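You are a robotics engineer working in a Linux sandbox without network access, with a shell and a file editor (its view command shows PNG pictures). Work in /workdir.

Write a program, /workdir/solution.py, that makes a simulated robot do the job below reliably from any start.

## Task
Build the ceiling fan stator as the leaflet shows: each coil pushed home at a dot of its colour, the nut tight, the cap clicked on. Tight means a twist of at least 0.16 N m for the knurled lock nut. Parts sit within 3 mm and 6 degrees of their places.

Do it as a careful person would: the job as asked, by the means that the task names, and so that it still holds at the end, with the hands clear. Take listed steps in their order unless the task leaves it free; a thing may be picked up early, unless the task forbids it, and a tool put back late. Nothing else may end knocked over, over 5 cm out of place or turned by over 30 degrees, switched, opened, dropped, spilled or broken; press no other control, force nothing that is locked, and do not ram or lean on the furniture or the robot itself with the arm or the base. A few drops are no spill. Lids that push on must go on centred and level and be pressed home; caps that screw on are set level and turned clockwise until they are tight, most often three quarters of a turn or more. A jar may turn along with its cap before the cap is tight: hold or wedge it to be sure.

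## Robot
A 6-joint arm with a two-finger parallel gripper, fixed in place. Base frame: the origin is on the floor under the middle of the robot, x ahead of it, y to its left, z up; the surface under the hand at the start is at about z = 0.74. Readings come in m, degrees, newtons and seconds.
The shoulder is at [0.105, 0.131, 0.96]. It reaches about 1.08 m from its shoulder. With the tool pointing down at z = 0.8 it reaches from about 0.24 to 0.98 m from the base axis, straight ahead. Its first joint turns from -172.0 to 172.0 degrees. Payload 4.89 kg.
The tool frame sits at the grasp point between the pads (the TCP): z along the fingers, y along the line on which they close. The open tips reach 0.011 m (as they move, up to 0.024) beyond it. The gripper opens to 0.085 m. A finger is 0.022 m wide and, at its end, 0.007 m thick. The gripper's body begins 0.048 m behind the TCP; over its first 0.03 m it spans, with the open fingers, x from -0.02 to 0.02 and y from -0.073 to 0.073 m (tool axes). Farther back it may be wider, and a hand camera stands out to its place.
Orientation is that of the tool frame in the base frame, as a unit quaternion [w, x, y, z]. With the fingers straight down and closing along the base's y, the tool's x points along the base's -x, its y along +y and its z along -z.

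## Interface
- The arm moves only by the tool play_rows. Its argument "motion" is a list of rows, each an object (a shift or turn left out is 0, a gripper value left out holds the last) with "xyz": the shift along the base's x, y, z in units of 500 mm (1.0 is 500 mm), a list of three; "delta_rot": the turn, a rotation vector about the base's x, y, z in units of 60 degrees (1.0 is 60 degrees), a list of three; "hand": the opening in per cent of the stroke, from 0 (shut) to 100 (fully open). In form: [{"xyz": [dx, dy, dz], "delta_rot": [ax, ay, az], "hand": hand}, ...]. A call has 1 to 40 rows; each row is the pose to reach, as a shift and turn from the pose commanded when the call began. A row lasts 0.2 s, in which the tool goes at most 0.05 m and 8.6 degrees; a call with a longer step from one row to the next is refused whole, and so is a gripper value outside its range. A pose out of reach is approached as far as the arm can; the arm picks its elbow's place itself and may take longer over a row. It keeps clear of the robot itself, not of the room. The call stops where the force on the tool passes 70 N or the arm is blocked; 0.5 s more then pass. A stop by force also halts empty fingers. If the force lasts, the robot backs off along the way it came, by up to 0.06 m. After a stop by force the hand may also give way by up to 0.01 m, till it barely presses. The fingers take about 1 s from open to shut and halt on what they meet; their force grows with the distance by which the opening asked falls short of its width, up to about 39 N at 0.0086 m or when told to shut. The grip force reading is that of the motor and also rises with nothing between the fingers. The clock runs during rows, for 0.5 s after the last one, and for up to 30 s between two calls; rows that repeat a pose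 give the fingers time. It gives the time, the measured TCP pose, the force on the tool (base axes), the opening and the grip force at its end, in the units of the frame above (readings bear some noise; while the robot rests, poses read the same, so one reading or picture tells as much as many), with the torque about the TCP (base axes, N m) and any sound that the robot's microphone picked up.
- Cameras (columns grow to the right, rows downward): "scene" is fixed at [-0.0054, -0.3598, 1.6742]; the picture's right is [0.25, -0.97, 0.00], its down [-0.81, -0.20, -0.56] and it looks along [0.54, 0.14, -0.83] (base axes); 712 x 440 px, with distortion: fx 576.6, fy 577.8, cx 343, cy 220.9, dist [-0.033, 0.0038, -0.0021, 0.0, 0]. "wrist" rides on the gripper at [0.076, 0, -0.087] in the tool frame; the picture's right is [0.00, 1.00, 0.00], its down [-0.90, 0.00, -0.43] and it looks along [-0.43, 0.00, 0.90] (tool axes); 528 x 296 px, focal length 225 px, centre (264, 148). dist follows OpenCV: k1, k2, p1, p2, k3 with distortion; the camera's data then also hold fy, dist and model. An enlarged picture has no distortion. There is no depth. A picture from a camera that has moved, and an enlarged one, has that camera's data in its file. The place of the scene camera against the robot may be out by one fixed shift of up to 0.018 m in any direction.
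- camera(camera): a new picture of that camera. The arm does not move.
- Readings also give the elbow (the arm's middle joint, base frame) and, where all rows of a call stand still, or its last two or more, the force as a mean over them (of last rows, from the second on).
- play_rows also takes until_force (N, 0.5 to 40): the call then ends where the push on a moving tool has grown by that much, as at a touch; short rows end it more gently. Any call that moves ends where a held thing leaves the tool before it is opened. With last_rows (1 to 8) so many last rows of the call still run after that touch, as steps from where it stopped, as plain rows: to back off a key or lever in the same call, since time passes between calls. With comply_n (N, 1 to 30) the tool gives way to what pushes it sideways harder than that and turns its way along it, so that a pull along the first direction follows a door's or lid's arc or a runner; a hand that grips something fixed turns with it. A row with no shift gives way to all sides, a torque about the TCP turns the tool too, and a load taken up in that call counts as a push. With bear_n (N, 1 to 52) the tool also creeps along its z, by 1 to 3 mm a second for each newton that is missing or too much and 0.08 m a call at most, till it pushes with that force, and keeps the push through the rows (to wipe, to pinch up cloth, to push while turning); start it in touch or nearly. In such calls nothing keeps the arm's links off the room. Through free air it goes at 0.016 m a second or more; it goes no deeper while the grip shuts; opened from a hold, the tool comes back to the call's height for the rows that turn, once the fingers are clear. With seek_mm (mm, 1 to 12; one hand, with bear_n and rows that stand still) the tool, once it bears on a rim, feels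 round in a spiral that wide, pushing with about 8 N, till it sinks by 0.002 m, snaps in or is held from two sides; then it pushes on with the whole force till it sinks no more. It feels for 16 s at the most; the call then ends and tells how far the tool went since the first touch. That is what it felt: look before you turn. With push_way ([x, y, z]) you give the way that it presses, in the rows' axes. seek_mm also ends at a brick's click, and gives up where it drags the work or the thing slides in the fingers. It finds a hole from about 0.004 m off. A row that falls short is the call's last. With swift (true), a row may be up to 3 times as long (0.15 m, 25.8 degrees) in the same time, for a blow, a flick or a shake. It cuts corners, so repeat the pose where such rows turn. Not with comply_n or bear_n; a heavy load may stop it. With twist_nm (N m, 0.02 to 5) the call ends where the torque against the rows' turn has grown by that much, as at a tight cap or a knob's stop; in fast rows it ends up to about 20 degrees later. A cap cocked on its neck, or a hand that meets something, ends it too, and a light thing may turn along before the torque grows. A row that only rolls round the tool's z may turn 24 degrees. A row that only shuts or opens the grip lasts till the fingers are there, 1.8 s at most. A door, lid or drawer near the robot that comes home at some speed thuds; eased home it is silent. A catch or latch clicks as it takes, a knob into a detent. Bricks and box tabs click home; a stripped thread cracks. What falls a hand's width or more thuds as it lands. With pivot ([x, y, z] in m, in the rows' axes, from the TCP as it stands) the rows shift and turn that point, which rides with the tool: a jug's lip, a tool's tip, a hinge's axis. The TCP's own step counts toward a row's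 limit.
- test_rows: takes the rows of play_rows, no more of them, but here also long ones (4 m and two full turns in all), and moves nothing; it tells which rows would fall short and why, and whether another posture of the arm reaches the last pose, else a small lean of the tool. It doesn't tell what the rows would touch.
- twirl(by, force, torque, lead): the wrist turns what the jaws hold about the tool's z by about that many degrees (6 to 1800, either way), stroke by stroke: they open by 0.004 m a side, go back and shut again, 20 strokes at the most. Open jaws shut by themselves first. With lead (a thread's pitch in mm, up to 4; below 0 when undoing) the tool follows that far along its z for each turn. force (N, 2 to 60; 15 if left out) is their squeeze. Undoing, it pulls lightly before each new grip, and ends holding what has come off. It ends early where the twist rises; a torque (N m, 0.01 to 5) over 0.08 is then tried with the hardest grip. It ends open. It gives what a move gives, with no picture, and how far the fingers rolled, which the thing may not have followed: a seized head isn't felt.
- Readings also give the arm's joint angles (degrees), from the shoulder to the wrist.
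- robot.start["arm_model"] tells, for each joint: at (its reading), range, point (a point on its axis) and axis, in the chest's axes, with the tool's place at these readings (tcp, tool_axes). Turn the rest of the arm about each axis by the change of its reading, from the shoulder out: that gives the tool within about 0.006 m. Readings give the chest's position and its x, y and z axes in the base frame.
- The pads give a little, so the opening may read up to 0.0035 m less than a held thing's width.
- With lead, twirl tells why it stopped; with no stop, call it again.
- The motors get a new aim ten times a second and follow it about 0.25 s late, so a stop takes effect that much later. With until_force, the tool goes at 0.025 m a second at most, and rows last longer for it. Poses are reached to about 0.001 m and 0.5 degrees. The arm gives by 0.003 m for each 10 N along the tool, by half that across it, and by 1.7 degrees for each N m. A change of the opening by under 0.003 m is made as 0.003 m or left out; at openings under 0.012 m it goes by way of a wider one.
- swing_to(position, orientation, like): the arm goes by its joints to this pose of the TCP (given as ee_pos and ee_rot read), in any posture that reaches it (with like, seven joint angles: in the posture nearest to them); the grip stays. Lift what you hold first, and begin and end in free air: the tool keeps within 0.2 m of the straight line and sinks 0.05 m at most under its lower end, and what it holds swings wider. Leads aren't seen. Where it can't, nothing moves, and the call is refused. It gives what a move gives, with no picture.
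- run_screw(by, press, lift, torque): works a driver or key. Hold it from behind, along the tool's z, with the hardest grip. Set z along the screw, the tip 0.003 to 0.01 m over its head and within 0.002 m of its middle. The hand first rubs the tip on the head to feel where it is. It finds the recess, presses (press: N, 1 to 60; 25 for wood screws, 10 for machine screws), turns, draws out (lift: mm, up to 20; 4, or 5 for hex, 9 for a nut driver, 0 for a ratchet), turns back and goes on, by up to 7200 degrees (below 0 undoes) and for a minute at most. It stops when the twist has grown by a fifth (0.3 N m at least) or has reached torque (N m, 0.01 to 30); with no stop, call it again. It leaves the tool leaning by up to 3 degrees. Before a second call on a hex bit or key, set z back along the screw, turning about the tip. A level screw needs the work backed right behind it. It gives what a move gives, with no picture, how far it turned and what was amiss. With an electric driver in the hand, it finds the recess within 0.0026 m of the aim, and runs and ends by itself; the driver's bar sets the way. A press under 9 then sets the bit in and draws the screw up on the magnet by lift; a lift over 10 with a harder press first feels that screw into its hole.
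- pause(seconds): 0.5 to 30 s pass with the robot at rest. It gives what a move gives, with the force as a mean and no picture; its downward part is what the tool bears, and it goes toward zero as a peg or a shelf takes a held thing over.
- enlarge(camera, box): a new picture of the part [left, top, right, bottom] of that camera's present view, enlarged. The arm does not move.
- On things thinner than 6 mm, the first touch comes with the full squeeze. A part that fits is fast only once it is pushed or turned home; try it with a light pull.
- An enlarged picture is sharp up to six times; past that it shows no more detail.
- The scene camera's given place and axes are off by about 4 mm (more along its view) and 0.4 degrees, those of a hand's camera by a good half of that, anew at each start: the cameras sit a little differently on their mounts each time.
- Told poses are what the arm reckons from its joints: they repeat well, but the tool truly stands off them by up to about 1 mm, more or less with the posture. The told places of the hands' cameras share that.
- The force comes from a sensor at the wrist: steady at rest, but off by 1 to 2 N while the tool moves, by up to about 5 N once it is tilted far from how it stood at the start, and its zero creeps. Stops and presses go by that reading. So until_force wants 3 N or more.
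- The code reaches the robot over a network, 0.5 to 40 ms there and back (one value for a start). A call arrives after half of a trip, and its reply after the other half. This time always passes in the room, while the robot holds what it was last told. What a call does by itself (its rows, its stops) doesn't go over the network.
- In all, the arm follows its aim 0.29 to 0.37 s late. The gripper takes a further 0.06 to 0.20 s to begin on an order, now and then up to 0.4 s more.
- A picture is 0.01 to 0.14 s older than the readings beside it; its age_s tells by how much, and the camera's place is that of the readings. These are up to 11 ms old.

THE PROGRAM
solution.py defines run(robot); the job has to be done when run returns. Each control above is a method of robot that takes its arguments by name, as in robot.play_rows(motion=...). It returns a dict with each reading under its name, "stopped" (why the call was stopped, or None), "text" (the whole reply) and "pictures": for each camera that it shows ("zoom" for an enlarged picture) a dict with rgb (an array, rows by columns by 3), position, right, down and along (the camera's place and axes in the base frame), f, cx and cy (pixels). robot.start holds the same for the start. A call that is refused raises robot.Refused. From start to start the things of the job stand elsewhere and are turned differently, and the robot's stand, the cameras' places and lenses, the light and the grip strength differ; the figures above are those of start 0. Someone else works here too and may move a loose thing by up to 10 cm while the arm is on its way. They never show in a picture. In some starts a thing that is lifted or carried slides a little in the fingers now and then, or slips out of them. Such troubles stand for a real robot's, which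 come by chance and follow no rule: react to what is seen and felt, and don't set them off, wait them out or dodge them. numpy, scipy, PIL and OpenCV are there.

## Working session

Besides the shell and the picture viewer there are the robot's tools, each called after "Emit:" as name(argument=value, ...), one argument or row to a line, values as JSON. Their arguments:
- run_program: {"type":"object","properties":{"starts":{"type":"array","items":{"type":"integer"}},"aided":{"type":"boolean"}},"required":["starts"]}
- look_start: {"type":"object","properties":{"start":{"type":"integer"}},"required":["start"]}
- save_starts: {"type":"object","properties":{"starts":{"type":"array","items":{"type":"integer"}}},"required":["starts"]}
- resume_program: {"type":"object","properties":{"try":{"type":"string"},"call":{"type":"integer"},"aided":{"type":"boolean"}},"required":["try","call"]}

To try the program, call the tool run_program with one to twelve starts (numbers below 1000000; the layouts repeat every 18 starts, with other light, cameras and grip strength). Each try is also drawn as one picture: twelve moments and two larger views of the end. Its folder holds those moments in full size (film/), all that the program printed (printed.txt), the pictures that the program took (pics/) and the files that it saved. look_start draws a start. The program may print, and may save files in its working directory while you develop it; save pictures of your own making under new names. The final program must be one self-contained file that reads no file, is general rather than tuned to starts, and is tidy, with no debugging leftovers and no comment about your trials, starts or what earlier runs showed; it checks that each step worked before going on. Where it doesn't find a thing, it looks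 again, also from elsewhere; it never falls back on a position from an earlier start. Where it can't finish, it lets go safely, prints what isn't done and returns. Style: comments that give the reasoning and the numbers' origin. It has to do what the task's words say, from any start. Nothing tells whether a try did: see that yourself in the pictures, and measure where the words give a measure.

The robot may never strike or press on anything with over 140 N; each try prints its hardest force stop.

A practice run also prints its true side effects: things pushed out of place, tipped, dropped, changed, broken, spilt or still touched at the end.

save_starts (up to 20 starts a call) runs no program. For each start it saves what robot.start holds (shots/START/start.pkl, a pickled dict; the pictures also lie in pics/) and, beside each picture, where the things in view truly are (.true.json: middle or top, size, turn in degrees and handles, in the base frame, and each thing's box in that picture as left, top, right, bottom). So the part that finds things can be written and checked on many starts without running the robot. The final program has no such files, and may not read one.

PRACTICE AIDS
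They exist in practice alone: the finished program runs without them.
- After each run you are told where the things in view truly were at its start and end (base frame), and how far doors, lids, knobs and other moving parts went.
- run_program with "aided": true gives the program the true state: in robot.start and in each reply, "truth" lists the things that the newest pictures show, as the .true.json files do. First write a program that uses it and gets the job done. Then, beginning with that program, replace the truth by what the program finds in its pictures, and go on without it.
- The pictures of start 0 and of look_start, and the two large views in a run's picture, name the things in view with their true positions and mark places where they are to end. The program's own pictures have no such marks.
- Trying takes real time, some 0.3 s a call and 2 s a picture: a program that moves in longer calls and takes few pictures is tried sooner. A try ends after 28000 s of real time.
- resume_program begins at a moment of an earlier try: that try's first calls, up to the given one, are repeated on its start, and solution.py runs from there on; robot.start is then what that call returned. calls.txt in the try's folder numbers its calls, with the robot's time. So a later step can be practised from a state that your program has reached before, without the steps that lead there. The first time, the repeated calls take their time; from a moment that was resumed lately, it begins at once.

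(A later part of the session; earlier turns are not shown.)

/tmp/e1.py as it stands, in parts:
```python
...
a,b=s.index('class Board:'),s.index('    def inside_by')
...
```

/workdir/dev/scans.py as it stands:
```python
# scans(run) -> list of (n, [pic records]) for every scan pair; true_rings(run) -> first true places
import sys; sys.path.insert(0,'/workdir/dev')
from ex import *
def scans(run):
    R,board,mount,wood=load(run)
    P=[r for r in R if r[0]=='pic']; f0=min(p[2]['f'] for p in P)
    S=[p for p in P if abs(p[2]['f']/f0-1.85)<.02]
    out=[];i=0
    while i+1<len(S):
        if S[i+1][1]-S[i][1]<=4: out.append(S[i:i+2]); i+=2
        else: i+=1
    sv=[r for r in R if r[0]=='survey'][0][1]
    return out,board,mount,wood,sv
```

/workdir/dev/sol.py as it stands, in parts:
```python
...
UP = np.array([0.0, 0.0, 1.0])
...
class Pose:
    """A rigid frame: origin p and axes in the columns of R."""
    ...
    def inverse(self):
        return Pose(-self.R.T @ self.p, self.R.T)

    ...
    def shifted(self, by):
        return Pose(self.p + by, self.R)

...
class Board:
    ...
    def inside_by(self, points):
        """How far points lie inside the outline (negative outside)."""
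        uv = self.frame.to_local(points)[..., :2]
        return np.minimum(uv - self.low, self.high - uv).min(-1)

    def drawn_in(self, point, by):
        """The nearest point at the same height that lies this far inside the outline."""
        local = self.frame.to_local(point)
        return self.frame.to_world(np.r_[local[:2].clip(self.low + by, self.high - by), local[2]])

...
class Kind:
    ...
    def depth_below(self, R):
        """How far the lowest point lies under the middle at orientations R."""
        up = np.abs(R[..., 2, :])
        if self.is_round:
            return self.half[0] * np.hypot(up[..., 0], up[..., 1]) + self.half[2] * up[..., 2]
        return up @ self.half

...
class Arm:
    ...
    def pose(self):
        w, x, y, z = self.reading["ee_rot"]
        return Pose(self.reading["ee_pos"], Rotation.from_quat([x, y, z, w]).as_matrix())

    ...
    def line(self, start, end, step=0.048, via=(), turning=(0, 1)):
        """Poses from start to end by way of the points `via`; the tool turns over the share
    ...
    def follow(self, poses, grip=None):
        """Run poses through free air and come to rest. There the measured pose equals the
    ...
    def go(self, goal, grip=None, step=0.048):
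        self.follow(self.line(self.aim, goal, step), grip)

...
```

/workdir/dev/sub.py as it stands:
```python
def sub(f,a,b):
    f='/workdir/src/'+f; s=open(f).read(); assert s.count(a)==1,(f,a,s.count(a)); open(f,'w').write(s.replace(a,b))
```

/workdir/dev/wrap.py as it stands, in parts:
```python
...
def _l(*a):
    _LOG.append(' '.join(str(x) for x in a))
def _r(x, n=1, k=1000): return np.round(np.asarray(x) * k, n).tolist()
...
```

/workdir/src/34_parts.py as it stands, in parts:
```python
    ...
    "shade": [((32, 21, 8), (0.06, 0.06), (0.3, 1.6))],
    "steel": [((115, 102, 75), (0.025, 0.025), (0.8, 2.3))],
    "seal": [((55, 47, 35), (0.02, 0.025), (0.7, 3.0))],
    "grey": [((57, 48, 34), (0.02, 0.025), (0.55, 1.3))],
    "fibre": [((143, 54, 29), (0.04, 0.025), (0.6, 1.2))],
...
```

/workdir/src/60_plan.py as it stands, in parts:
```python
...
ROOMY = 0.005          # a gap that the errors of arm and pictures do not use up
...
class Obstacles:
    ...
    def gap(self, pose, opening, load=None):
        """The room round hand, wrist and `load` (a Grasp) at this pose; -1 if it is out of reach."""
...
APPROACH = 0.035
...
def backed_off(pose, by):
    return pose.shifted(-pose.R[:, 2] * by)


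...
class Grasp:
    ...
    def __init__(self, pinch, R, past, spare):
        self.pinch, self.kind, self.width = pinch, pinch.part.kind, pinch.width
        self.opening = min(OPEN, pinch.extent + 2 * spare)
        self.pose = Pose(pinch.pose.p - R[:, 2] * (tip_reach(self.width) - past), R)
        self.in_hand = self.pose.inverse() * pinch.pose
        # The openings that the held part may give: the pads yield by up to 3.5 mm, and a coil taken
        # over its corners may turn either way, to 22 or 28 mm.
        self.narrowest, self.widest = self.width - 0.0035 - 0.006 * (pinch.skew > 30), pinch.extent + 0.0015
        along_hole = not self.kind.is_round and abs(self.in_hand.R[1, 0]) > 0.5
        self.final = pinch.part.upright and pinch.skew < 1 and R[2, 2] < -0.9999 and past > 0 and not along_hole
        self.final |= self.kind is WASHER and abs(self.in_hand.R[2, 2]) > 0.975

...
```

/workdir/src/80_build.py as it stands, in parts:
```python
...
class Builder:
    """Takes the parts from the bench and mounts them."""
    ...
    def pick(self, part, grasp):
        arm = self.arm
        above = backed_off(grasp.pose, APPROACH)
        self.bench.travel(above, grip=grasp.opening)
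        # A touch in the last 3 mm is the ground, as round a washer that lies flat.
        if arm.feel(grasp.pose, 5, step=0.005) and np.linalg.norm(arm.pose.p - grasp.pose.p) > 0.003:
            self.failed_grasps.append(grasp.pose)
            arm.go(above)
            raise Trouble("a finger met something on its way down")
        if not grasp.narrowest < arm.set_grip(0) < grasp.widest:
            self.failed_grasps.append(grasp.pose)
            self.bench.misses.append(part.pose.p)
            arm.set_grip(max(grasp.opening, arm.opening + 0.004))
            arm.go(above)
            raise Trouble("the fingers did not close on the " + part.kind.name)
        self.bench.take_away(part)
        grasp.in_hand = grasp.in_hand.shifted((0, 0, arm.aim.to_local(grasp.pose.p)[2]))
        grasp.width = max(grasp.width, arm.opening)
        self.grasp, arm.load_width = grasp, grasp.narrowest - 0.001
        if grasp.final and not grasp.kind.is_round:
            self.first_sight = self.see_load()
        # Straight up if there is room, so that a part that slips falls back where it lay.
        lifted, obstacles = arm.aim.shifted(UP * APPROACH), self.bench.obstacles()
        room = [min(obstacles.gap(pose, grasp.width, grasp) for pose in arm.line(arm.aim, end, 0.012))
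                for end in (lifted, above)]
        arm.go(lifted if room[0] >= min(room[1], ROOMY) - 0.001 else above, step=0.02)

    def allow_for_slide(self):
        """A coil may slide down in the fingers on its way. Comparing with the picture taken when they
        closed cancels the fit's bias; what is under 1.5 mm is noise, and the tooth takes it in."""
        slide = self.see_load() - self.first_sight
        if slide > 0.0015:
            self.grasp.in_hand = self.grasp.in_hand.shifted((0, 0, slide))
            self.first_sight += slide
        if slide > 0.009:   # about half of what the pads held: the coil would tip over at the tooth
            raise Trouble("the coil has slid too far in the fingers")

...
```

```bash
cd /workdir && cat src/20_picture.py src/50_eyes.py; cat dev/inject.py dev/wrap.py dev/exp_w.py; cat build.sh
```

```text
# ---------------------------------------------------------------- pictures
class Picture:
    """A picture with its camera model. `mount` corrects the told pose of the camera."""

    def __init__(self, data, mount=np.zeros(6)):
        self.rgb = np.ascontiguousarray(data["rgb"])
        axes = np.column_stack([data["right"], data["down"], data["along"]])
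        self.told = Pose(data["position"], Rotation.from_matrix(axes).as_matrix())
        self.pose = self.told.nudged(mount)
        self.f = np.array([data["f"], data.get("fy", data["f"])], float)
        # The told centre counts from a pixel's corner, array indices from its middle.
        self.centre = np.array([data["cx"], data["cy"]], float) - 0.5
        self.dist = np.asarray(data.get("dist", np.zeros(5)), float)

    def project(self, points):
        local = self.pose.to_local(points)
        xy = local[..., :2] / np.maximum(local[..., 2:], 1e-3)
        if self.dist.any():
            r2 = np.minimum((xy ** 2).sum(-1, keepdims=True), 2.0)
            xy = xy * (1 + self.dist[0] * r2 + self.dist[1] * r2 ** 2)
        return xy * self.f + self.centre

    def ray(self, pixels):
        xy = (np.asarray(pixels, float) - self.centre) / self.f
        return np.concatenate([xy, np.ones_like(xy[..., :1])], -1) @ self.pose.R.T

    def on_level(self, pixels, z):
        ray = self.ray(pixels)
        return self.pose.p + ray * (z - self.pose.p[2]) / ray[..., 2:]

    def shows(self, points, margin=0):
        uv = self.project(points)
        size = np.array(self.rgb.shape[1::-1])
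        return ((uv >= margin) & (uv <= size - 1 - margin)).all(-1)

    def sample(self, image, points):
        """Values of `image` (same size as the picture) where a 2-D array of points projects."""
        uv = self.project(points).astype(np.float32)
        return cv2.remap(image, uv, None, cv2.INTER_LINEAR, borderMode=cv2.BORDER_CONSTANT)


def stereo_cloud(left, right, near, far):
    """Points and their colours from two pictures taken side by side, for depths near..far."""
    base = right.pose.p - left.pose.p
    x = unit(base)
    z = unit(left.pose.R[:, 2] - x * (x @ left.pose.R[:, 2]))
    R = np.column_stack([x, np.cross(z, x), z])
    f, fb = left.f[0], left.f[0] * np.linalg.norm(base)
    count = int(np.ceil((fb / near - fb / far) / 16)) * 16
    rows, cols = left.rgb.shape[:2]
    # Both pictures are redrawn with the common axes R, so that a point keeps its row. The
    # margin lets the matcher work up to the picture's edge.
    u, v = np.meshgrid(np.arange(-count, cols + count) - left.centre[0], np.arange(rows) - left.centre[1])
    views, seen = [], []
    for picture, shift in ((left, 0.0), (right, fb / far)):
        points = picture.pose.p + np.dstack([(u - shift) / f, v / f, np.ones_like(u)]) @ R.T
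        views.append(picture.sample(cv2.GaussianBlur(picture.rgb, (0, 0), 0.7), points))
        seen.append(picture.shows(points, 2))
    matcher = cv2.StereoSGBM_create(0, count, 5, P1=400, P2=3200, preFilterCap=31, uniquenessRatio=8,
                                    mode=cv2.STEREO_SGBM_MODE_SGBM_3WAY)
    forth = matcher.compute(views[0], views[1]) / 16.0
    back = matcher.compute(views[1][:, ::-1].copy(), views[0][:, ::-1].copy())[:, ::-1] / 16.0
    # Keep matches that both directions agree on and that form a patch of some size.
    other = np.clip(np.rint(np.arange(u.shape[1]) - forth).astype(int), 0, u.shape[1] - 1)
    good = (forth > 0) & seen[0] & np.take_along_axis(seen[1], other, 1)
    good &= np.abs(np.take_along_axis(back, other, 1) - forth) <= 1.0
    patches = np.where(good, forth * 16, -16).astype(np.int16)
    cv2.filterSpeckles(patches, -16, 80, 12)
    good &= patches > 0
    depth = fb / (forth[good] + fb / far)
    local = np.column_stack([u[good] / f, v[good] / f, np.ones(good.sum())]) * depth[:, None]
    return left.pose.p + local @ R.T, views[0][good]


# ---------------------------------------------------------------- looking
SIGHT = unit([-0.225, 0.0, 0.974])   # in the tool frame: a line of sight well over the finger tips


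def stance(target, distance, heading, tilt=0.0):
    """The tool pose from which the hand camera sees `target` along SIGHT."""
    R = tool_down(heading, tilt)
    return Pose(target - R @ (SIGHT * distance + CAMERA_AT), R)


class Eyes:
    """The hand camera."""

    def __init__(self, robot, arm):
        self.robot, self.arm = robot, arm
        self.mount = np.zeros(6)
        self.wood = BOARD_RGB
        self.whole = Picture(robot.start["pictures"]["wrist"])
        self.on_tool = arm.pose.inverse() * self.whole.told

    def snap(self, target=None, zoom=1.0):
        """Picture data, enlarged round `target` if there is one."""
        if target is None:
            return self.robot.camera(camera="wrist")["pictures"]["wrist"]
        self.whole.pose = self.arm.pose * self.on_tool
        size = np.array(self.whole.rgb.shape[1::-1])
        half = size / 2 / zoom
        middle = np.clip(self.whole.project(target), half, size - half)
        box = np.r_[middle - half, middle + half].tolist()
        return self.robot.enlarge(camera="wrist", box=box)["pictures"]["zoom"]

    def view(self, target, zoom, board, parts):
        view = View(self.snap(target, zoom), self.mount, board, self.wood, parts)
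        self.wood = view.wood
        return view


def spot_stator(robot, arm, eyes):
    """A first guess (centre, phase) from the scene camera, else from the hand camera up high."""
    middle = np.array([0.55, 0.0, TABLE_Z + CORE_HEIGHT])   # of what the arm can reach
    pictures = list(robot.start["pictures"].values())
    for side in (0.0, -0.35, 0.35, None):
        score, centre, phase = max((find_dot_ring(Picture(data), middle, 0.6) for data in pictures), key=first)
        if score > 0.68:   # more than eight dots' worth; clutter may pass for half of the twelve
            return centre, phase
        if side is not None:
            target = middle + (0, side, 0)
            arm.go(stance(target, 0.42, heading_of(-target)))
            pictures = [eyes.snap(), robot.camera(camera="scene")["pictures"]["scene"]]
    raise Trouble("the stator is not to be seen")


def view_dots(arm, eyes, centre, phase):
    """Four unlike views of the dots, which fix both the stator's place and how the hand camera sits
    on its mount. Returns the views and a better (centre, phase)."""
    home, views = heading_of(-centre), []
    for distance, swing, tilt, zoom in ((0.32, 60, 0, 2.4), (0.19, 0, 0, 1.5), (0.26, 0, 28, 2), (0.24, -60, 0, 1.9)):
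        arm.go(stance(centre, distance, home + swing, tilt), grip=OPEN)
        picture = Picture(eyes.snap(centre, zoom))
        score, seen_at, seen_phase = find_dot_ring(picture, centre, 0.11)
        # The colours repeat after half a turn; the numbering must not jump between views.
        seen_phase += 180 * round((phase - seen_phase) / 180)
        dots = dot_pixels(picture, seen_at, seen_phase) if score > 0.5 else {}
        if len(dots) >= 5:
            centre, phase = seen_at, seen_phase
            views.append((picture, dots))
    if len(views) < 3:
        raise Trouble("the stator's dots do not show")
    centre, phase, _, rms = adjust_bundle(views, centre, phase, 0.01)
    if rms > 1.0:
        raise Trouble("the views of the stator disagree")
    return views, centre, phase


def feel_core_height(arm, centre, phase):
    """Pictures give the height only to a millimetre, so the shut fingers touch a bare tooth."""
    heading = phase + 30 * round((heading_of(-centre) - phase) / 30)
    on_tooth = Pose(centre + level(heading) * 0.066 + UP * tip_reach(0), tool_down(heading))
    arm.go(on_tooth.shifted(UP * 0.09), grip=0)
    arm.go(on_tooth.shifted(UP * 0.005))
    if not arm.feel(on_tooth.shifted(-UP * 0.005), 4, step=0.001):
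        raise Trouble("there is no tooth where the pictures show one")
    arm.bear(5, 1.2)
    height = arm.pose.p[2] - tip_reach(0)
    arm.go(on_tooth.shifted(UP * 0.09))
    return height


def measure_stator(arm, eyes, centre, phase, height=None):
    """The stator's (centre, phase) to a few tenths of a millimetre, which a coil needs to find its tooth."""
    views, centre, phase = view_dots(arm, eyes, centre, phase)
    centre[2] = height or feel_core_height(arm, centre, phase)
    centre, phase, eyes.mount, _ = adjust_bundle(views, centre, phase, 0.00005)
    return centre, phase


def measure_wood(arm, eyes, board):
    """The board's colour in this light, from a picture whose rows run along it."""
    arm.go(stance(board.core, 0.46, heading_of(board.frame.R[:, 1])), grip=OPEN)
    picture, grid = Picture(eyes.snap(), eyes.mount), board.grid(0.005)
    eyes.wood = np.median(picture.sample(picture.rgb, grid)[picture.shows(grid)], axis=0)




# ======================= practice only: drop the load now and then, to exercise the recovery
_RNG = [None]; _INJ = {'left': None, 'b': None, 'count': {}}
_pk0 = Builder.pick
def _pk1(b, part, g):
    if _RNG[0] is None: _RNG[0] = np.random.default_rng(int(abs(b.core[0] * 1e7 + b.core[1] * 1e6)) + SEED)
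    n = _INJ['count'].get(part.kind.name, 0); _INJ['b'] = b
    p = (P_RING if part.kind.is_round else P_COIL) if n < 1 + (not part.kind.is_round) else 0
    _INJ['left'] = int(_RNG[0].integers(1, 60 if part.kind.is_round else 45)) if _RNG[0].random() < p else None
    return _pk0(b, part, g)
Builder.pick = _pk1
_ga = _Robot.__getattr__
def _ga1(s, name):
    call = _ga(s, name)
    if name != 'play_rows': return call
    def f(**kw):
        b, rows = _INJ['b'], kw['motion']
        if _INJ['left'] is None or not b.arm.load_width or 'bear_n' in kw: return call(**kw)
        if _INJ['left'] >= len(rows):
            _INJ['left'] -= len(rows); return call(**kw)
        i, _INJ['left'] = _INJ['left'], None
        at = b.arm.aim.p + 0.5 * np.array(rows[i]['xyz'])
        if b.bench.board.from_shaft(at) < 0.1 and at[2] < b.core[2] + 0.04 or 'until_force' in kw and at[2] < b.core[2]: return call(**kw)
        name = b.grasp.kind.name; _INJ['count'][name] = _INJ['count'].get(name, 0) + 1
        wide = 100 * (b.arm.opening + 0.008) / OPEN
        call(motion=rows[:i] + [dict(rows[i], hand=wide)] * 3)
        r = dict(call(motion=[{'hand': 0}])); r['stopped'] = 'held thing left (injected)'
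        _l('* INJECT', name, 'from shaft %.0f' % (1000 * b.bench.board.from_shaft(at)), 'z %.3f' % at[2], _r(at, 3, 1))
        return r
    return f
_Robot.__getattr__ = _ga1


# ======================= development wrapper (not part of the final file)
import pickle, time, traceback
_run = run
_SKIP = ('clock','ee_pos','ee_rot','force','wrist_torque','opening','grip_force','joint angles','elbow','chest position','chest axes',"joints allow a turn about the tool's z of",'truth','mean force')
_LOG = []; _REC = []; _S = {'truth': [], 'n': 0, 'clock': 0}
def _l(*a):
    _LOG.append(' '.join(str(x) for x in a))
def _r(x, n=1, k=1000): return np.round(np.asarray(x) * k, n).tolist()
class _Robot:
    def __init__(s, r): s.r = r; s.start = r.start; s.Refused = r.Refused
    def __getattr__(s, name):
        f = getattr(s.r, name)
        def call(**kw):
            _S['n'] += 1
            try: r = f(**kw)
            except s.Refused as e: _l('#%d' % _S['n'], name, 'REFUSED', e); raise
            _S['clock'] = r.get('clock', _S['clock'])
            if name in ('camera', 'enlarge'):
                _S['truth'] = r.get('truth', []); _l('#%d' % _S['n'], name)
                _REC.append(('pic', _S['n'], list(r['pictures'].values())[0], _S['truth']))
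            else:
                o = {k: v for k, v in kw.items() if k != 'motion'}
                _l('#%d' % _S['n'], r['clock'], name[:5], len(kw.get('motion', ())), o or '', r['ee_pos'], r['force'], r['wrist_torque'][2], r['opening'], r['grip_force'], [l[:110] for l in r['text'].split('\n') if l.split(':')[0] not in _SKIP] or '')
            return r
        return call
def _hook(owner, name, after):
    f = getattr(owner, name) if not isinstance(owner, dict) else owner[name]
    def g(*a, **k):
        t = time.process_time(); r = f(*a, **k); after(r, time.process_time() - t, *a); return r
    if isinstance(owner, dict): owner[name] = g
    else: setattr(owner, name, g)
def _near(p):
    T = [t for t in _S['truth'] if np.linalg.norm(np.array(t['centre']) - p) < .02 and 'core' not in t['name']]
    return [(t['name'], _r(p - np.array(t['centre'])), t['yaw'], t['tilt']) for t in T[:1]]
def _part(p): return p and '%s %s tilt %.0f yaw %.0f q %.2f rest %d' % (p.kind.name, _r(p.pose.p, 3, 1), np.degrees(np.arccos(np.clip(p.pose.R[2, 2] if p.kind is CAP else abs(p.pose.R[2, 2]), -1, 1))), heading_of(p.pose.R[:, 0]), p.quality, p.resting)
def _ex(r, t, b, guess):
    _l('* examine', _part(guess), '->', _part(r), r and _near(r.pose.p), '%.1fs' % t); _REC.append(('examine', _S['n'], guess.kind.name, guess.pose.p, r and (r.pose.p, r.pose.R, r.quality, r.resting), b.cloud.astype(np.float32)[np.linalg.norm(b.cloud - guess.pose.p, axis=1) < .3]))
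def _sv(r, t, b, kinds):
    _l('* survey %.1fs cloud' % t, len(b.cloud), 'board', _r(b.board.low), _r(b.board.high)); [_l('   ', _part(p)) for p in sorted(b.parts, key=lambda p: (p.kind.name, -p.quality))]
    _REC.append(('survey', _S['n'], b.cloud.astype(np.float32), b.board.core, b.phase, b.eyes.mount, heading_of(b.board.frame.R[:, 0]), b.board.low, b.board.high, b.eyes.wood))
def _sl(r, t, b):
    P = b.arm.pose; T = [t for t in _S['truth'] if np.linalg.norm(np.array(t['centre']) - P.to_world(b.grasp.in_hand.p)) < .02 and 'core' not in t['name']]
    _l('* load', b.grasp.kind.name, _r(r), [(_r(P.to_local(t['centre']) - b.grasp.in_hand.p), t['tilt']) for t in T[:1]])
    _REC.append(('load', _S['n'], b.grasp.kind.name, (P.p, P.R), (b.grasp.in_hand.p, b.grasp.in_hand.R), (b.grasp.in_hand.p + UP * r, b.grasp.in_hand.R)))
_pick = Builder.pick
def _pk(b, part, g):
    ob = b.bench.obstacles(without=part)
    _l('* pick', part.kind.name, 'final', g.final, 'tilt %.0f' % np.degrees(np.arcsin(-g.pose.R[2, 0])), 'w', _r(g.width), 'open', _r(g.opening), 'gap', _r(ob.approach_gap(g.pose, g.opening, -1)), 'skew %.0f lean %.0f' % (g.pinch.skew, np.degrees(np.arcsin(g.pose.R[2, 1]))), 'then %.0f' % g.set_down_plan()[1], 'roll %.0f' % b.arm.kinematics.roll_of(g.pose))
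    return _pick(b, part, g)
Builder.pick = _pk
_hook(Bench, 'examine', _ex); _hook(Bench, 'survey', _sv); _hook(Builder, 'see_load', _sl)
_hook(Builder, 'touch', lambda r, t, *a: _l('* touch', a[1].name, a[2:], _r(r), a[0].clicked))
_hook(Builder, 'holds_twist', lambda r, t, *a: _l('* twist', r))
_hook(Builder, 'mount_coil', lambda r, t, b, n: _l('* MOUNTED', n, _r(b.coil_shift)))
_hook(globals(), 'plan_set_down', lambda r, t, *a: _l('* set_down', r and _r(r.p, 3, 1), '%.1fs' % t))
_hook(globals(), 'measure_stator', lambda r, t, a, e, *x: _l('* stator', _r(r[0]), round(r[1], 2), _r(e.mount, 2)))
_letgo = Builder.let_go
def _lg(b, by):
    if b.grasp.kind.is_round and hasattr(b.robot, 'camera'): _l('* let go', b.grasp.kind.name, _r(b.arm.pose.to_world(b.grasp.in_hand.p) - b.core - UP * b.grasp.kind.half[2]))
    return _letgo(b, by)
Builder.let_go = _lg
_print = print
def print(*a): _print(_S['n'], *[str(x)[:90] for x in a]); _l('* PRINT', *a)
def run(robot):
    try: _run(_Robot(robot))
    except BaseException: _l(traceback.format_exc()); _print(traceback.format_exc()[-600:])
    finally:
        try:
            P = robot.camera(camera='scene'); T = P.get('truth', []); sv = [r for r in _REC if r[0] == 'survey'][0]
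            _l('* END', [(t['name'][:3], round(1000 * float(np.linalg.norm((np.array(t['centre']) - sv[3])[:2])), 1), round(1000 * float(t['centre'][2] - sv[3][2]), 1), t['tilt']) for t in T])
        except BaseException: pass
        open('log.txt', 'w').write('\n'.join(_LOG) + '\n'); pickle.dump(_REC, open('rec.pkl', 'wb'))

def _where(b, near):
    arm = b.arm
    arm.go(Pose(np.r_[near[:2], b.bench.board.top + 0.06], arm.aim.R), grip=0.05)
    T = [t for t in b.robot.camera(camera='wrist')['truth'] if 'washer' in t['name']]
    return np.array(T[0]['centre']) if T else None

def _try(b, name, p, heading, opening=0.04, press=0.0, tilt=0, steps=(0,), hover=None, bear=0, pics=False, lean=0, off=0.0):
    arm, top = b.arm, b.bench.board.top
    R = tool_down(heading, tilt) @ turn((1, 0, 0), lean)
    # lowest pad corner over the washer's middle
    corner = np.array([0.011 * np.sign(-R[2, 0]) * (abs(tilt) > 1), 0, tip_reach(0.028)])
    at = Pose(np.r_[p[:2], top] - R @ corner + R[:, 0] * (1, 1, 0) * off, R)
    arm.go(at.shifted(UP * 0.02), grip=opening)
    arm.feel(at.shifted(-UP * 0.004), 4, step=0.003, creep=0.008)
    z0 = arm.pose.p[2]
    if hover is not None:
        arm.go(Pose(np.r_[at.p[:2], z0 + 0.006], R)); arm.go(Pose(np.r_[at.p[:2], z0 + hover], R), step=0.002)
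    if press: arm.play([arm.aim.shifted(-UP * press * s) for s in (.33, .66, 1, 1)])
    if bear: arm.bear(bear, 2.0)
    out = [(round(1000 * (arm.pose.p[2] - z0), 1), arm.reading['force'][2])]
    for s in steps:
        if bear: arm.play([arm.aim] * 6, s, bear_n=bear)
        else: arm.set_grip(s)
        out.append((round(1000 * arm.opening, 1), arm.reading['grip_force'], round(1000 * (arm.pose.p[2] - z0), 1), arm.reading['force'][2]))
        if pics: b.robot.enlarge(camera='wrist', box=[200, 130, 328, 202])
    arm.play([Pose(arm.pose.p + UP * h, R) for h in (.002, .005, .01, .015, .015, .015)])
    held = arm.opening > 0.02 and arm.reading['grip_force'] > 3
    _l('* TRY', name, 'HELD' if held else 'no', 'z0 %.1f' % (1000 * (z0 - top)), out, round(1000 * arm.opening, 1))
    _print(name, held)
    if held:
        arm.feel(at, 3.5, step=0.002)
    arm.set_grip(0.045)
    arm.go(arm.aim.shifted(UP * 0.02))

def _run(robot):
    b = Builder(robot); arm = b.arm
    b.core, phase = measure_stator(arm, b.eyes, *spot_stator(robot, arm, b.eyes))
    b.bench = Bench(arm, b.eyes, measure_board(arm, b.eyes, b.core, phase), phase)
    b.bench.survey(KINDS)
    b.fetch(WASHER); b.set_down()
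    p = b.bench.parts[-1].pose.p
    h0 = heading_of(-p)
    for i, (name, kw) in enumerate(METHODS):
        p = _where(b, p)
        if p is None: break
        try: _try(b, name, p, h0 + (0, 25, -25, 50, -50)[i % 5], **kw)
        except Trouble as e: _l('* TRY', name, 'trouble', e)
    b.clear_off()
#!/bin/bash
# ./build.sh -> final file;  ./build.sh dev -> with logging wrapper;  ./build.sh dev P_COIL P_RING SEED -> also injected drops
cd /workdir; cat src/*.py > dev/sol.py; cp dev/sol.py solution.py
[ "$1" = dev ] && cat dev/wrap.py >> solution.py
[ -n "$2" ] && { cat dev/inject.py >> solution.py; echo "P_COIL, P_RING, SEED = $2, $3, $4" >> solution.py; }
python3 -m pyflakes dev/sol.py 2>/dev/null; python3 -c "import sys; sys.path.insert(0,'/workdir'); import solution"
```

```bash
cd /workdir && cat dev/t_survey.py; cat /tmp/x1.py; cat dev/sub.py; ls runs | tail -30
```

```text
# replay the first survey for some kinds: true qualities and false positives (before any rivalry)
import sys; sys.path.insert(0,'/workdir/dev')
from scans import *
from t_scan import truths, KS
import multiprocessing as mp
def one(run):
    try: S,board,mount,wood,sv=scans(run)
    except Exception: return run,None
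    T=truths(run); found=[]
    for pair in S:
        if pair[0][1]>sv: break
        V=[View(p[2],mount,board,wood,[]) for p in pair]
        target=V[0].on_level(np.array([264.,148]),board.top)
        for kind in KS:
            for guess in find_blobs(kind,V,board,target,.26)[:12]:
                if board.inside_by(guess)>-.16 and all(v.shows(guess,10) for v in V):
                    pt=fit_part(kind,V,guess,board,False)
                    if board.from_shaft(pt.pose.p)<.012: continue
                    on=[n for n,(at,_) in T.items() if np.linalg.norm((at-pt.pose.p)[:2])<.012]
                    found.append((kind.name,round(pt.quality,2),on[0] if on else None,round(float(board.inside_by(pt.pose.p)),3),pair[0][1],pt.pose.p.round(3).tolist()))
    return run,(found,list(T))
if __name__=='__main__':
    runs=sorted(p.split('/')[-2] for p in glob.glob('/workdir/runs/*/rec.pkl'))
    with mp.Pool(2) as P: out=[o for o in P.map(one,runs,1) if o[1]]
    sh=lambda r:r[1:].replace('_start','_')
    for kind in KS:
        k=kind.name
        L=sorted((max([f[1] for f in F if f[0]==k and f[2]==k],default=-1),sh(run)) for run,(F,T) in out if k in T)
        print(k,len(L),'median %.2f'%np.median([l[0] for l in L]),L[:8])
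        X=sorted([(f[1],f[2],f[3],sh(run)) for run,(F,T) in out for f in F if f[0]==k and f[2]!=k and k in T and f[1]>MAYBE],key=lambda x:-x[0])
        print('    false >maybe',len(X),'>sure',sum(x[0]>SURE for x in X),X[:7])
    pickle.dump(out,open('/tmp/survey.pkl','wb'))
import sys; sys.path.insert(0,'/workdir/dev')
from ex import *
import multiprocessing as mp
cv2.setNumThreads(1)
def one(run):
    out=[]
    for e in exams(run):
        k=e['kind']
        if k not in (BEARING,NUT): continue
        V=views_of(e); b=e['board']; g=e['res'][0] if e['res'] else e['guess']
        part=fit_part(k,V,np.r_[g[:2],b.support(g)],b,True)
        T=[t for t in e['truth'] if NAME.get(t['name'],t['name'])==k.name and np.linalg.norm(part.pose.p-t['centre'])<.03]
        out.append((run,e['n'],k.name,round(part.quality,2),e['res'] and round(e['res'][2],2),part.resting,round(np.degrees(np.arccos(abs(part.pose.R[2,2])-1e-9))),T and (np.round((part.pose.p-T[0]['centre'])*1000,1).tolist(),T[0]['tilt']),part.pose.p.round(3).tolist(),round(float(b.from_shaft(part.pose.p)),3)))
    return out
if __name__=='__main__':
    runs=sorted(p.split('/')[-2] for p in glob.glob('/workdir/runs/0[12][8914]*/rec.pkl') if '014' not in p and '011' not in p)
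    O=sum(mp.Pool(2).map(one,runs,1),[])
    good=[o for o in O if o[4] and o[5] and o[6]==0 and o[3]>.5]
    for k in ('bearing','nut'): print(k,np.percentile([o[3] for o in good if o[2]==k],[0,10,50]),np.percentile([o[4] for o in good if o[2]==k],[0,10,50]))
    for o in O:
        if o not in good and (o[3]>.25 or o[4] or o[7]): print(*o)
def sub(f,a,b):
    f='/workdir/src/'+f; s=open(f).read(); assert s.count(a)==1,(f,a,s.count(a)); open(f,'w').write(s.replace(a,b))
020_start2
020_start4
020_start9
021_start55
021_start56
021_start59
021_start60
021_start61
021_start64
021_start65
021_start66
021_start68
021_start69
021_start70
021_start72
023_start70
024_start52
024_start55
024_start56
024_start59
024_start60
024_start61
024_start64
024_start65
024_start66
024_start68
024_start69
024_start70
025_start61
025_start66
```

```bash
cd /workdir && export OMP_NUM_THREADS=1 && python3 - <<'E'
import sys; sys.path.insert(0,'dev')
from sub import sub
sub('34_parts.py','''    "steel": [((115, 102, 75), (0.025, 0.025), (0.8, 2.3))],
    "seal": [((55, 47, 35), (0.02, 0.025), (0.7, 3.0))],
''','''    "steel": [((115, 102, 75), (0.025, 0.025), (0.8, 2.3)),
              ((180, 175, 148), (0.015, 0.02), (0.8, 1.6))],    # aslant, mirroring the room
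    "seal": [((55, 47, 35), (0.02, 0.025), (0.7, 3.0)),
             ((70, 69, 61), (0.015, 0.02), (0.7, 1.6))],        # likewise
''')
E
./build.sh dev && (time python3 dev/t_survey.py "bearing,nut") 2>&1 | tail; (time python3 /tmp/x1.py) 2>&1 | tail -30
```

```text
bearing 67 median 0.78 [(-1, '15_4'), (0.52, '24_52'), (0.55, '18_52'), (0.67, '17_16'), (0.67, '21_56'), (0.67, '21_66'), (0.67, '24_66'), (0.67, '25_66')]
    false >maybe 78 >sure 10 [(0.43, None, 0.061, '17_3'), (0.42, None, 0.062, '17_6'), (0.39, None, 0.064, '24_60'), (0.38, None, 0.074, '25_61'), (0.37, None, 0.074, '24_61'), (0.35, None, 0.062, '18_24'), (0.35, None, 0.054, '19_13')]
nut 37 median 0.74 [(0.67, '21_56'), (0.68, '19_15'), (0.7, '18_28'), (0.71, '17_0'), (0.71, '18_23'), (0.71, '19_0'), (0.71, '24_56'), (0.72, '18_37')]
    false >maybe 112 >sure 14 [(0.42, None, -0.116, '21_64'), (0.41, None, -0.084, '17_13'), (0.41, None, -0.084, '19_13'), (0.38, None, -0.079, '19_15'), (0.38, None, -0.107, '19_8'), (0.36, 'bearing', 0.145, '24_68'), (0.35, 'bearing', 0.144, '21_68')]

real	3m40.978s
user	6m49.611s
sys	0m9.912s
bearing [0.64 0.85 0.89] [0.46  0.826 0.915]
nut [0.71 0.75 0.78] [0.53  0.537 0.58 ]
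018_start52 596 bearing 0.69 0.52 False 35 ([-0.4, 0.9, 0.2], 36) [0.366, -0.388, 0.754] 0.333
018_start52 621 bearing 0.76 0.53 False 30 ([-0.4, 0.5, 0.1], 31) [0.363, -0.388, 0.753] 0.336
019_start2 629 bearing 0.39 None True 0 ([-0.4, 2.8, 1.3], 0) [0.607, -0.288, 0.758] 0.126
019_start3 587 bearing 0.84 0.85 False 23 ([0.4, -0.3, -0.2], 155) [0.601, -0.333, 0.764] 0.136
019_start4 749 nut 0.45 0.55 True 0 [] [0.411, -0.46, 0.758] 0.198
021_start56 678 nut 0.36 None False 58 [] [0.861, -0.309, 0.781] 0.191
024_start52 569 bearing 0.69 0.65 False 35 ([-0.3, 0.1, 0.3], 37) [0.366, -0.388, 0.754] 0.333
024_start52 589 bearing 0.82 0.8 False 29 ([-0.2, 1.1, 0.0], 31) [0.451, -0.426, 0.765] 0.283
024_start70 709 bearing 0.79 0.41 False 34 ([0.4, 0.6, 0.4], 36) [0.366, -0.388, 0.754] 0.333
024_start70 727 bearing 0.79 0.4 False 34 ([0.4, 0.6, 0.4], 36) [0.366, -0.388, 0.754] 0.333
024_start70 759 bearing 0.38 None True 90 ([-0.2, -0.0, 0.6], 90) [0.365, -0.387, 0.758] 0.334
024_start70 770 bearing 0.41 None True 90 ([0.5, 0.4, 0.6], 90) [0.366, -0.387, 0.758] 0.333
024_start70 932 bearing 0.4 None True 90 ([1.1, 0.3, 0.6], 90) [0.366, -0.387, 0.758] 0.332

real	0m32.163s
user	0m46.889s
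sys	0m6.092s
```

```bash
cd /workdir && cat dev/slips.py; python3 dev/slips.py '0[12]*' | cut -c1-220 | tail -70
```

```text
import glob,re,sys
picks=0
for f in sorted(glob.glob('runs/'+sys.argv[1]+'/log.txt')):
    L=open(f).read().split('\n'); n=0; out=[]
    for i,l in enumerate(L):
        if l.startswith('* pick'): n+=1; last=i
        if 'PRINT' in l and ('slipped' in l or 'slid too' in l) and not any('INJECT' in x for x in L[i-2:i]):
            calls=[x for x in L[last:i] if x.startswith('#') and 'play' in x]
            g=[k for k,x in enumerate(calls) if ' play_ 1 ' in x][0]
            t0=float(calls[g].split()[1]); t1=float(calls[-1].split()[1])
            pos=re.search(r'\[[-0-9., ]+\]',calls[-1]).group(0); p0=re.search(r'\[[-0-9., ]+\]',calls[g]).group(0)
            out.append('   %s | %s call %d of carry, %.1fs, from %s at %s %s'%(L[last][7:32],'SLID' if 'slid too' in l else '',len(calls)-g-1,t1-t0,p0,pos,'thud' if any('thud' in x for x in L[i-1:i+4]) else ''))
    picks+=n
    if out: print(f.split('/')[1],n,'picks','BUILT' if any('is built' in l for l in L) else 'fail'); print('\n'.join(out))
print(picks)
   blue coil final False til |  call 4 of carry, 9.1s, from [0.7294, -0.1272, 0.778] at [0.7229, -0.1602, 0.7912] 
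017_start0 30 picks BUILT
   yellow coil final True ti |  call 3 of carry, 4.6s, from [0.7135, -0.1209, 0.785] at [0.693, -0.1855, 0.8708] 
017_start11 20 picks fail
   red coil final False tilt |  call 3 of carry, 6.4s, from [0.9819, -0.1688, 0.7837] at [0.9328, -0.2389, 0.8277] 
017_start12 21 picks fail
   red coil final True tilt  |  call 3 of carry, 7.1s, from [0.8885, -0.2039, 0.7844] at [0.7672, -0.368, 0.8714] 
   blue coil final False til |  call 2 of carry, 2.8s, from [0.7009, -0.0009, 0.7759] at [0.711, -0.0084, 0.8277] 
018_start23 47 picks BUILT
   spacer final True tilt -0 |  call 3 of carry, 4.5s, from [0.5051, -0.6526, 0.7845] at [0.5835, -0.5575, 0.8569] 
   bearing final True tilt 0 |  call 2 of carry, 3.2s, from [0.553, -0.4461, 0.7772] at [0.5531, -0.4462, 0.8273] 
   cap final False tilt 20 w |  call 3 of carry, 4.3s, from [0.4105, -0.5456, 0.7791] at [0.4397, -0.5313, 0.8274] 
   cap final True tilt 0 w 2 |  call 3 of carry, 4.6s, from [0.5773, -0.4768, 0.7803] at [0.5915, -0.4694, 0.8668] thud
018_start28 24 picks BUILT
   blue coil final True tilt |  call 1 of carry, 1.3s, from [0.9508, -0.1003, 0.784] at [0.9506, -0.1003, 0.8189] 
018_start30 22 picks BUILT
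   red coil final False tilt |  call 1 of carry, 1.3s, from [0.7765, -0.0418, 0.7833] at [0.7768, -0.0419, 0.8183] 
018_start32 24 picks BUILT
   joint cup final True tilt |  call 3 of carry, 4.4s, from [0.5565, -0.4576, 0.7763] at [0.5646, -0.4264, 0.8625] 
018_start33 5 picks fail
   red coil final False tilt |  call 1 of carry, 1.2s, from [0.7217, -0.0238, 0.7729] at [0.7052, -0.0143, 0.8018] thud
018_start35 21 picks fail
   yellow coil final True ti |  call 3 of carry, 7.5s, from [0.75, -0.1564, 0.7846] at [0.6559, -0.4491, 0.828] 
   yellow coil final False t |  call 1 of carry, 1.4s, from [0.6553, -0.4819, 0.7835] at [0.6551, -0.4818, 0.8191] 
   blue coil final False til |  call 1 of carry, 1.3s, from [0.8898, -0.1917, 0.7843] at [0.89, -0.1914, 0.82] 
018_start52 25 picks BUILT
   bearing final False tilt  |  call 1 of carry, 1.2s, from [0.3664, -0.3877, 0.7766] at [0.3715, -0.3865, 0.8077] 
019_start0 30 picks BUILT
   yellow coil final True ti |  call 1 of carry, 1.5s, from [0.7132, -0.121, 0.7845] at [0.7131, -0.1212, 0.8197] 
019_start15 30 picks BUILT
   red coil final True tilt  |  call 2 of carry, 3.0s, from [0.8842, -0.2816, 0.7839] at [0.885, -0.2819, 0.87] 
019_start17 26 picks BUILT
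   red coil final True tilt  |  call 3 of carry, 5.7s, from [0.8266, -0.2285, 0.7842] at [0.6818, -0.4485, 0.8283] 
019_start2 33 picks BUILT
   cap final True tilt -0 w  |  call 3 of carry, 4.1s, from [0.4493, -0.3012, 0.781] at [0.5457, -0.2643, 0.8558] 
019_start4 26 picks BUILT
   yellow coil final True ti |  call 3 of carry, 7.1s, from [0.7144, -0.2053, 0.7834] at [0.6208, -0.4845, 0.8272] 
   spacer final True tilt -0 |  call 1 of carry, 1.5s, from [0.4801, -0.5199, 0.7846] at [0.48, -0.5195, 0.8199] 
021_start60 41 picks fail
   red coil final True tilt  | SLID call 5 of carry, 10.5s, from [0.7741, -0.1397, 0.7838] at [0.8489, -0.1988, 0.8274] 
   yellow coil final True ti | SLID call 4 of carry, 6.4s, from [0.8527, -0.1248, 0.784] at [0.6941, -0.1993, 0.8272] 
   blue coil final True tilt | SLID call 4 of carry, 7.4s, from [0.9473, -0.1117, 0.784] at [0.6654, -0.2491, 0.8265] 
   blue coil final False til |  call 4 of carry, 8.5s, from [0.9315, -0.0448, 0.7781] at [0.9208, -0.0747, 0.8279] 
021_start68 39 picks BUILT
   yellow coil final True ti |  call 3 of carry, 4.4s, from [0.7774, -0.1538, 0.7843] at [0.7238, -0.2756, 0.8458] 
   yellow coil final False t |  call 2 of carry, 2.7s, from [0.7706, -0.2312, 0.7812] at [0.7703, -0.2309, 0.8273] 
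   yellow coil final False t |  call 4 of carry, 9.9s, from [0.7697, -0.2248, 0.7782] at [0.7627, -0.2101, 0.8276] 
   spacer final True tilt 0  |  call 3 of carry, 4.2s, from [0.3879, -0.4181, 0.7855] at [0.4834, -0.3683, 0.8717] 
   spacer final True tilt 0  |  call 2 of carry, 2.7s, from [0.4695, -0.4481, 0.7851] at [0.4693, -0.448, 0.8274] 
021_start69 42 picks fail
   washer final True tilt -0 |  call 1 of carry, 1.0s, from [0.5176, -0.5017, 0.7765] at [0.5182, -0.5016, 0.8083] 
021_start70 24 picks fail
   joint cup final True tilt |  call 3 of carry, 5.0s, from [0.5541, -0.331, 0.7766] at [0.568, -0.3199, 0.8629] 
024_start52 30 picks BUILT
   washer final True tilt -0 |  call 3 of carry, 4.4s, from [0.4643, -0.4118, 0.7843] at [0.5694, -0.3215, 0.8605] 
024_start59 24 picks BUILT
   blue coil final True tilt |  call 3 of carry, 4.5s, from [0.8342, -0.152, 0.7835] at [0.8245, -0.249, 0.8273] 
024_start60 33 picks fail
   red coil final True tilt  |  call 3 of carry, 4.3s, from [0.8587, -0.0207, 0.7843] at [0.8381, -0.1437, 0.8274] 
   yellow coil final True ti |  call 3 of carry, 5.8s, from [0.9494, -0.094, 0.7842] at [0.8489, -0.3548, 0.8454] 
   blue coil final True tilt |  call 3 of carry, 4.6s, from [0.9584, -0.1039, 0.7846] at [0.7984, -0.1567, 0.8265] 
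024_start61 36 picks fail
   blue coil final False til |  call 3 of carry, 4.7s, from [0.8547, -0.0702, 0.7848] at [0.8397, -0.0836, 0.828] 
024_start64 6 picks fail
   red coil final False tilt |  call 1 of carry, 1.4s, from [0.7089, 0.0549, 0.7798] at [0.7089, 0.055, 0.8149] thud
024_start68 33 picks BUILT
   yellow coil final True ti |  call 1 of carry, 1.3s, from [0.7703, -0.1654, 0.7838] at [0.7702, -0.1653, 0.8194] 
   blue coil final True tilt |  call 3 of carry, 4.4s, from [0.6214, -0.1019, 0.7836] at [0.5563, -0.1859, 0.8274] 
   blue coil final False til |  call 4 of carry, 13.8s, from [0.576, -0.1165, 0.7803] at [0.5976, -0.1313, 0.801] 
1707
```

```bash
cd /workdir && export OMP_NUM_THREADS=1 && python3 - <<'E'
import sys; sys.path.insert(0,'dev')
from sub import sub
sub('80_build.py','''        # Straight up if there is room, so that a part that slips falls back where it lay.
        lifted, obstacles = arm.aim.shifted(UP * APPROACH), self.bench.obstacles()
        room = [min(obstacles.gap(pose, grasp.width, grasp) for pose in arm.line(arm.aim, end, 0.012))
                for end in (lifted, above)]
        arm.go(lifted if room[0] >= min(room[1], ROOMY) - 0.001 else above, step=0.02)
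''','''        self.lift(part)

    def lift(self, part):
        """Straight up if there is room, so that a part that slips falls back where it lay. The table ends
        close to the board, so a part from beside it or from its edge first goes inward, and low."""
        arm, grasp, board, obstacles = self.arm, self.grasp, self.bench.board, self.bench.obstacles()
        start, inward = arm.aim, board.drawn_in(part.pose.p, 0.03) - part.pose.p
        to_board = board.top - (part.pose.p[2] - part.kind.depth_below(part.pose.R))
        lows = [start.p + UP * (max(to_board, 0.0) + by) for by in (0.007, 0.014)]
        ways = [arm.line(start, Pose(low + inward + UP * 0.01, start.R), 0.008, (low, low + inward))
                for low in lows if np.linalg.norm(inward) > 0.01]
        ways += [arm.line(start, end, 0.012) for end in (start.shifted(UP * APPROACH), backed_off(start, APPROACH))]
        room = [min(obstacles.gap(pose, grasp.width, grasp) for pose in way) for way in ways]
        arm.follow(next(way for way, gap in zip(ways, room) if gap >= min(max(room), ROOMY) - 0.001))
''')
sub('80_build.py','''            self.first_sight += slide
        if slide > 0.009:   # about half of what the pads held: the coil would tip over at the tooth
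''','''            self.grasp.slid += slide
        if self.grasp.slid > 0.005:   # the pads now hold it above its middle, and it would tilt at the tooth
''')
sub('60_plan.py','''        self.in_hand = self.pose.inverse() * pinch.pose
''','''        self.in_hand, self.slid = self.pose.inverse() * pinch.pose, 0.0
''')
E
grep -n "first_sight" src/*.py; ./build.sh dev; awk 'length>120' src/*.py
```

```text
src/80_build.py:26:        self.first_sight = None  # that part's pose in the hand, as seen right after gripping
src/80_build.py:76:            self.first_sight = self.see_load()
src/80_build.py:95:        slide = self.see_load() - self.first_sight
```

```bash
cd /workdir && export OMP_NUM_THREADS=1 && python3 - <<'E'
import sys; sys.path.insert(0,'dev')
from sub import sub
sub('80_build.py','''        lows = [start.p + UP * (max(to_board, 0.0) + by) for by in (0.007, 0.014)]
        ways = [arm.line(start, Pose(low + inward + UP * 0.01, start.R), 0.008, (low, low + inward))
                for low in lows if np.linalg.norm(inward) > 0.01]
        ways += [arm.line(start, end, 0.012) for end in (start.shifted(UP * APPROACH), backed_off(start, APPROACH))]
        room = [min(obstacles.gap(pose, grasp.width, grasp) for pose in way) for way in ways]
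''','''        lows = [start.shifted(UP * (max(to_board, 0.0) + by)) for by in (0.007, 0.014) if np.linalg.norm(inward) > 0.01]
        ways = [[low] + arm.line(low, low.shifted(inward), 0.012) for low in lows]
        ways += [arm.line(start, end, 0.012) for end in (start.shifted(UP * APPROACH), backed_off(start, APPROACH))]
        room = [min(obstacles.gap(pose, grasp.width, grasp) for pose in way) for way in ways]
''')
s=open('dev/wrap.py').read()
s=s.replace("_letgo = Builder.let_go","""_lift = Builder.lift
def _lf(b, part):
    p0 = b.arm.aim.p; _l('* lift from', _r(b.bench.board.inside_by(part.pose.p)))
    _lift(b, part); _l('* lifted', _r(b.arm.aim.p - p0))
Builder.lift = _lf
_letgo = Builder.let_go""")
open('dev/wrap.py','w').write(s)
E
./build.sh dev; awk 'length>120' src/*.py; sed -n 76,92p src/80_build.py
```

```text
            self.first_sight = self.see_load()
        self.lift(part)

    def lift(self, part):
        """Straight up if there is room, so that a part that slips falls back where it lay. The table ends
        close to the board, so a part from beside it or from its edge first goes inward, and low."""
        arm, grasp, board, obstacles = self.arm, self.grasp, self.bench.board, self.bench.obstacles()
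        start, inward = arm.aim, board.drawn_in(part.pose.p, 0.03) - part.pose.p
        to_board = board.top - (part.pose.p[2] - part.kind.depth_below(part.pose.R))
        lows = [start.shifted(UP * (max(to_board, 0.0) + by)) for by in (0.007, 0.014) if np.linalg.norm(inward) > 0.01]
        ways = [[low] + arm.line(low, low.shifted(inward), 0.012) for low in lows]
        ways += [arm.line(start, end, 0.012) for end in (start.shifted(UP * APPROACH), backed_off(start, APPROACH))]
        room = [min(obstacles.gap(pose, grasp.width, grasp) for pose in way) for way in ways]
        arm.follow(next(way for way, gap in zip(ways, room) if gap >= min(max(room), ROOMY) - 0.001))

    def allow_for_slide(self):
        """A coil may slide down in the fingers on its way. Comparing with the picture taken when they
```

```bash
cd /workdir && python3 - <<'E'
import sys; sys.path.insert(0,'dev')
from sub import sub
sub('80_build.py','''ways = [[low] + arm.line(low, low.shifted(inward), 0.012) for low in lows]''','''ways = [[low] * 2 + arm.line(low, low.shifted(inward), 0.012) for low in lows]''')
E
./build.sh dev; cp -r src /tmp/src_026
```

```text
(no output)
```

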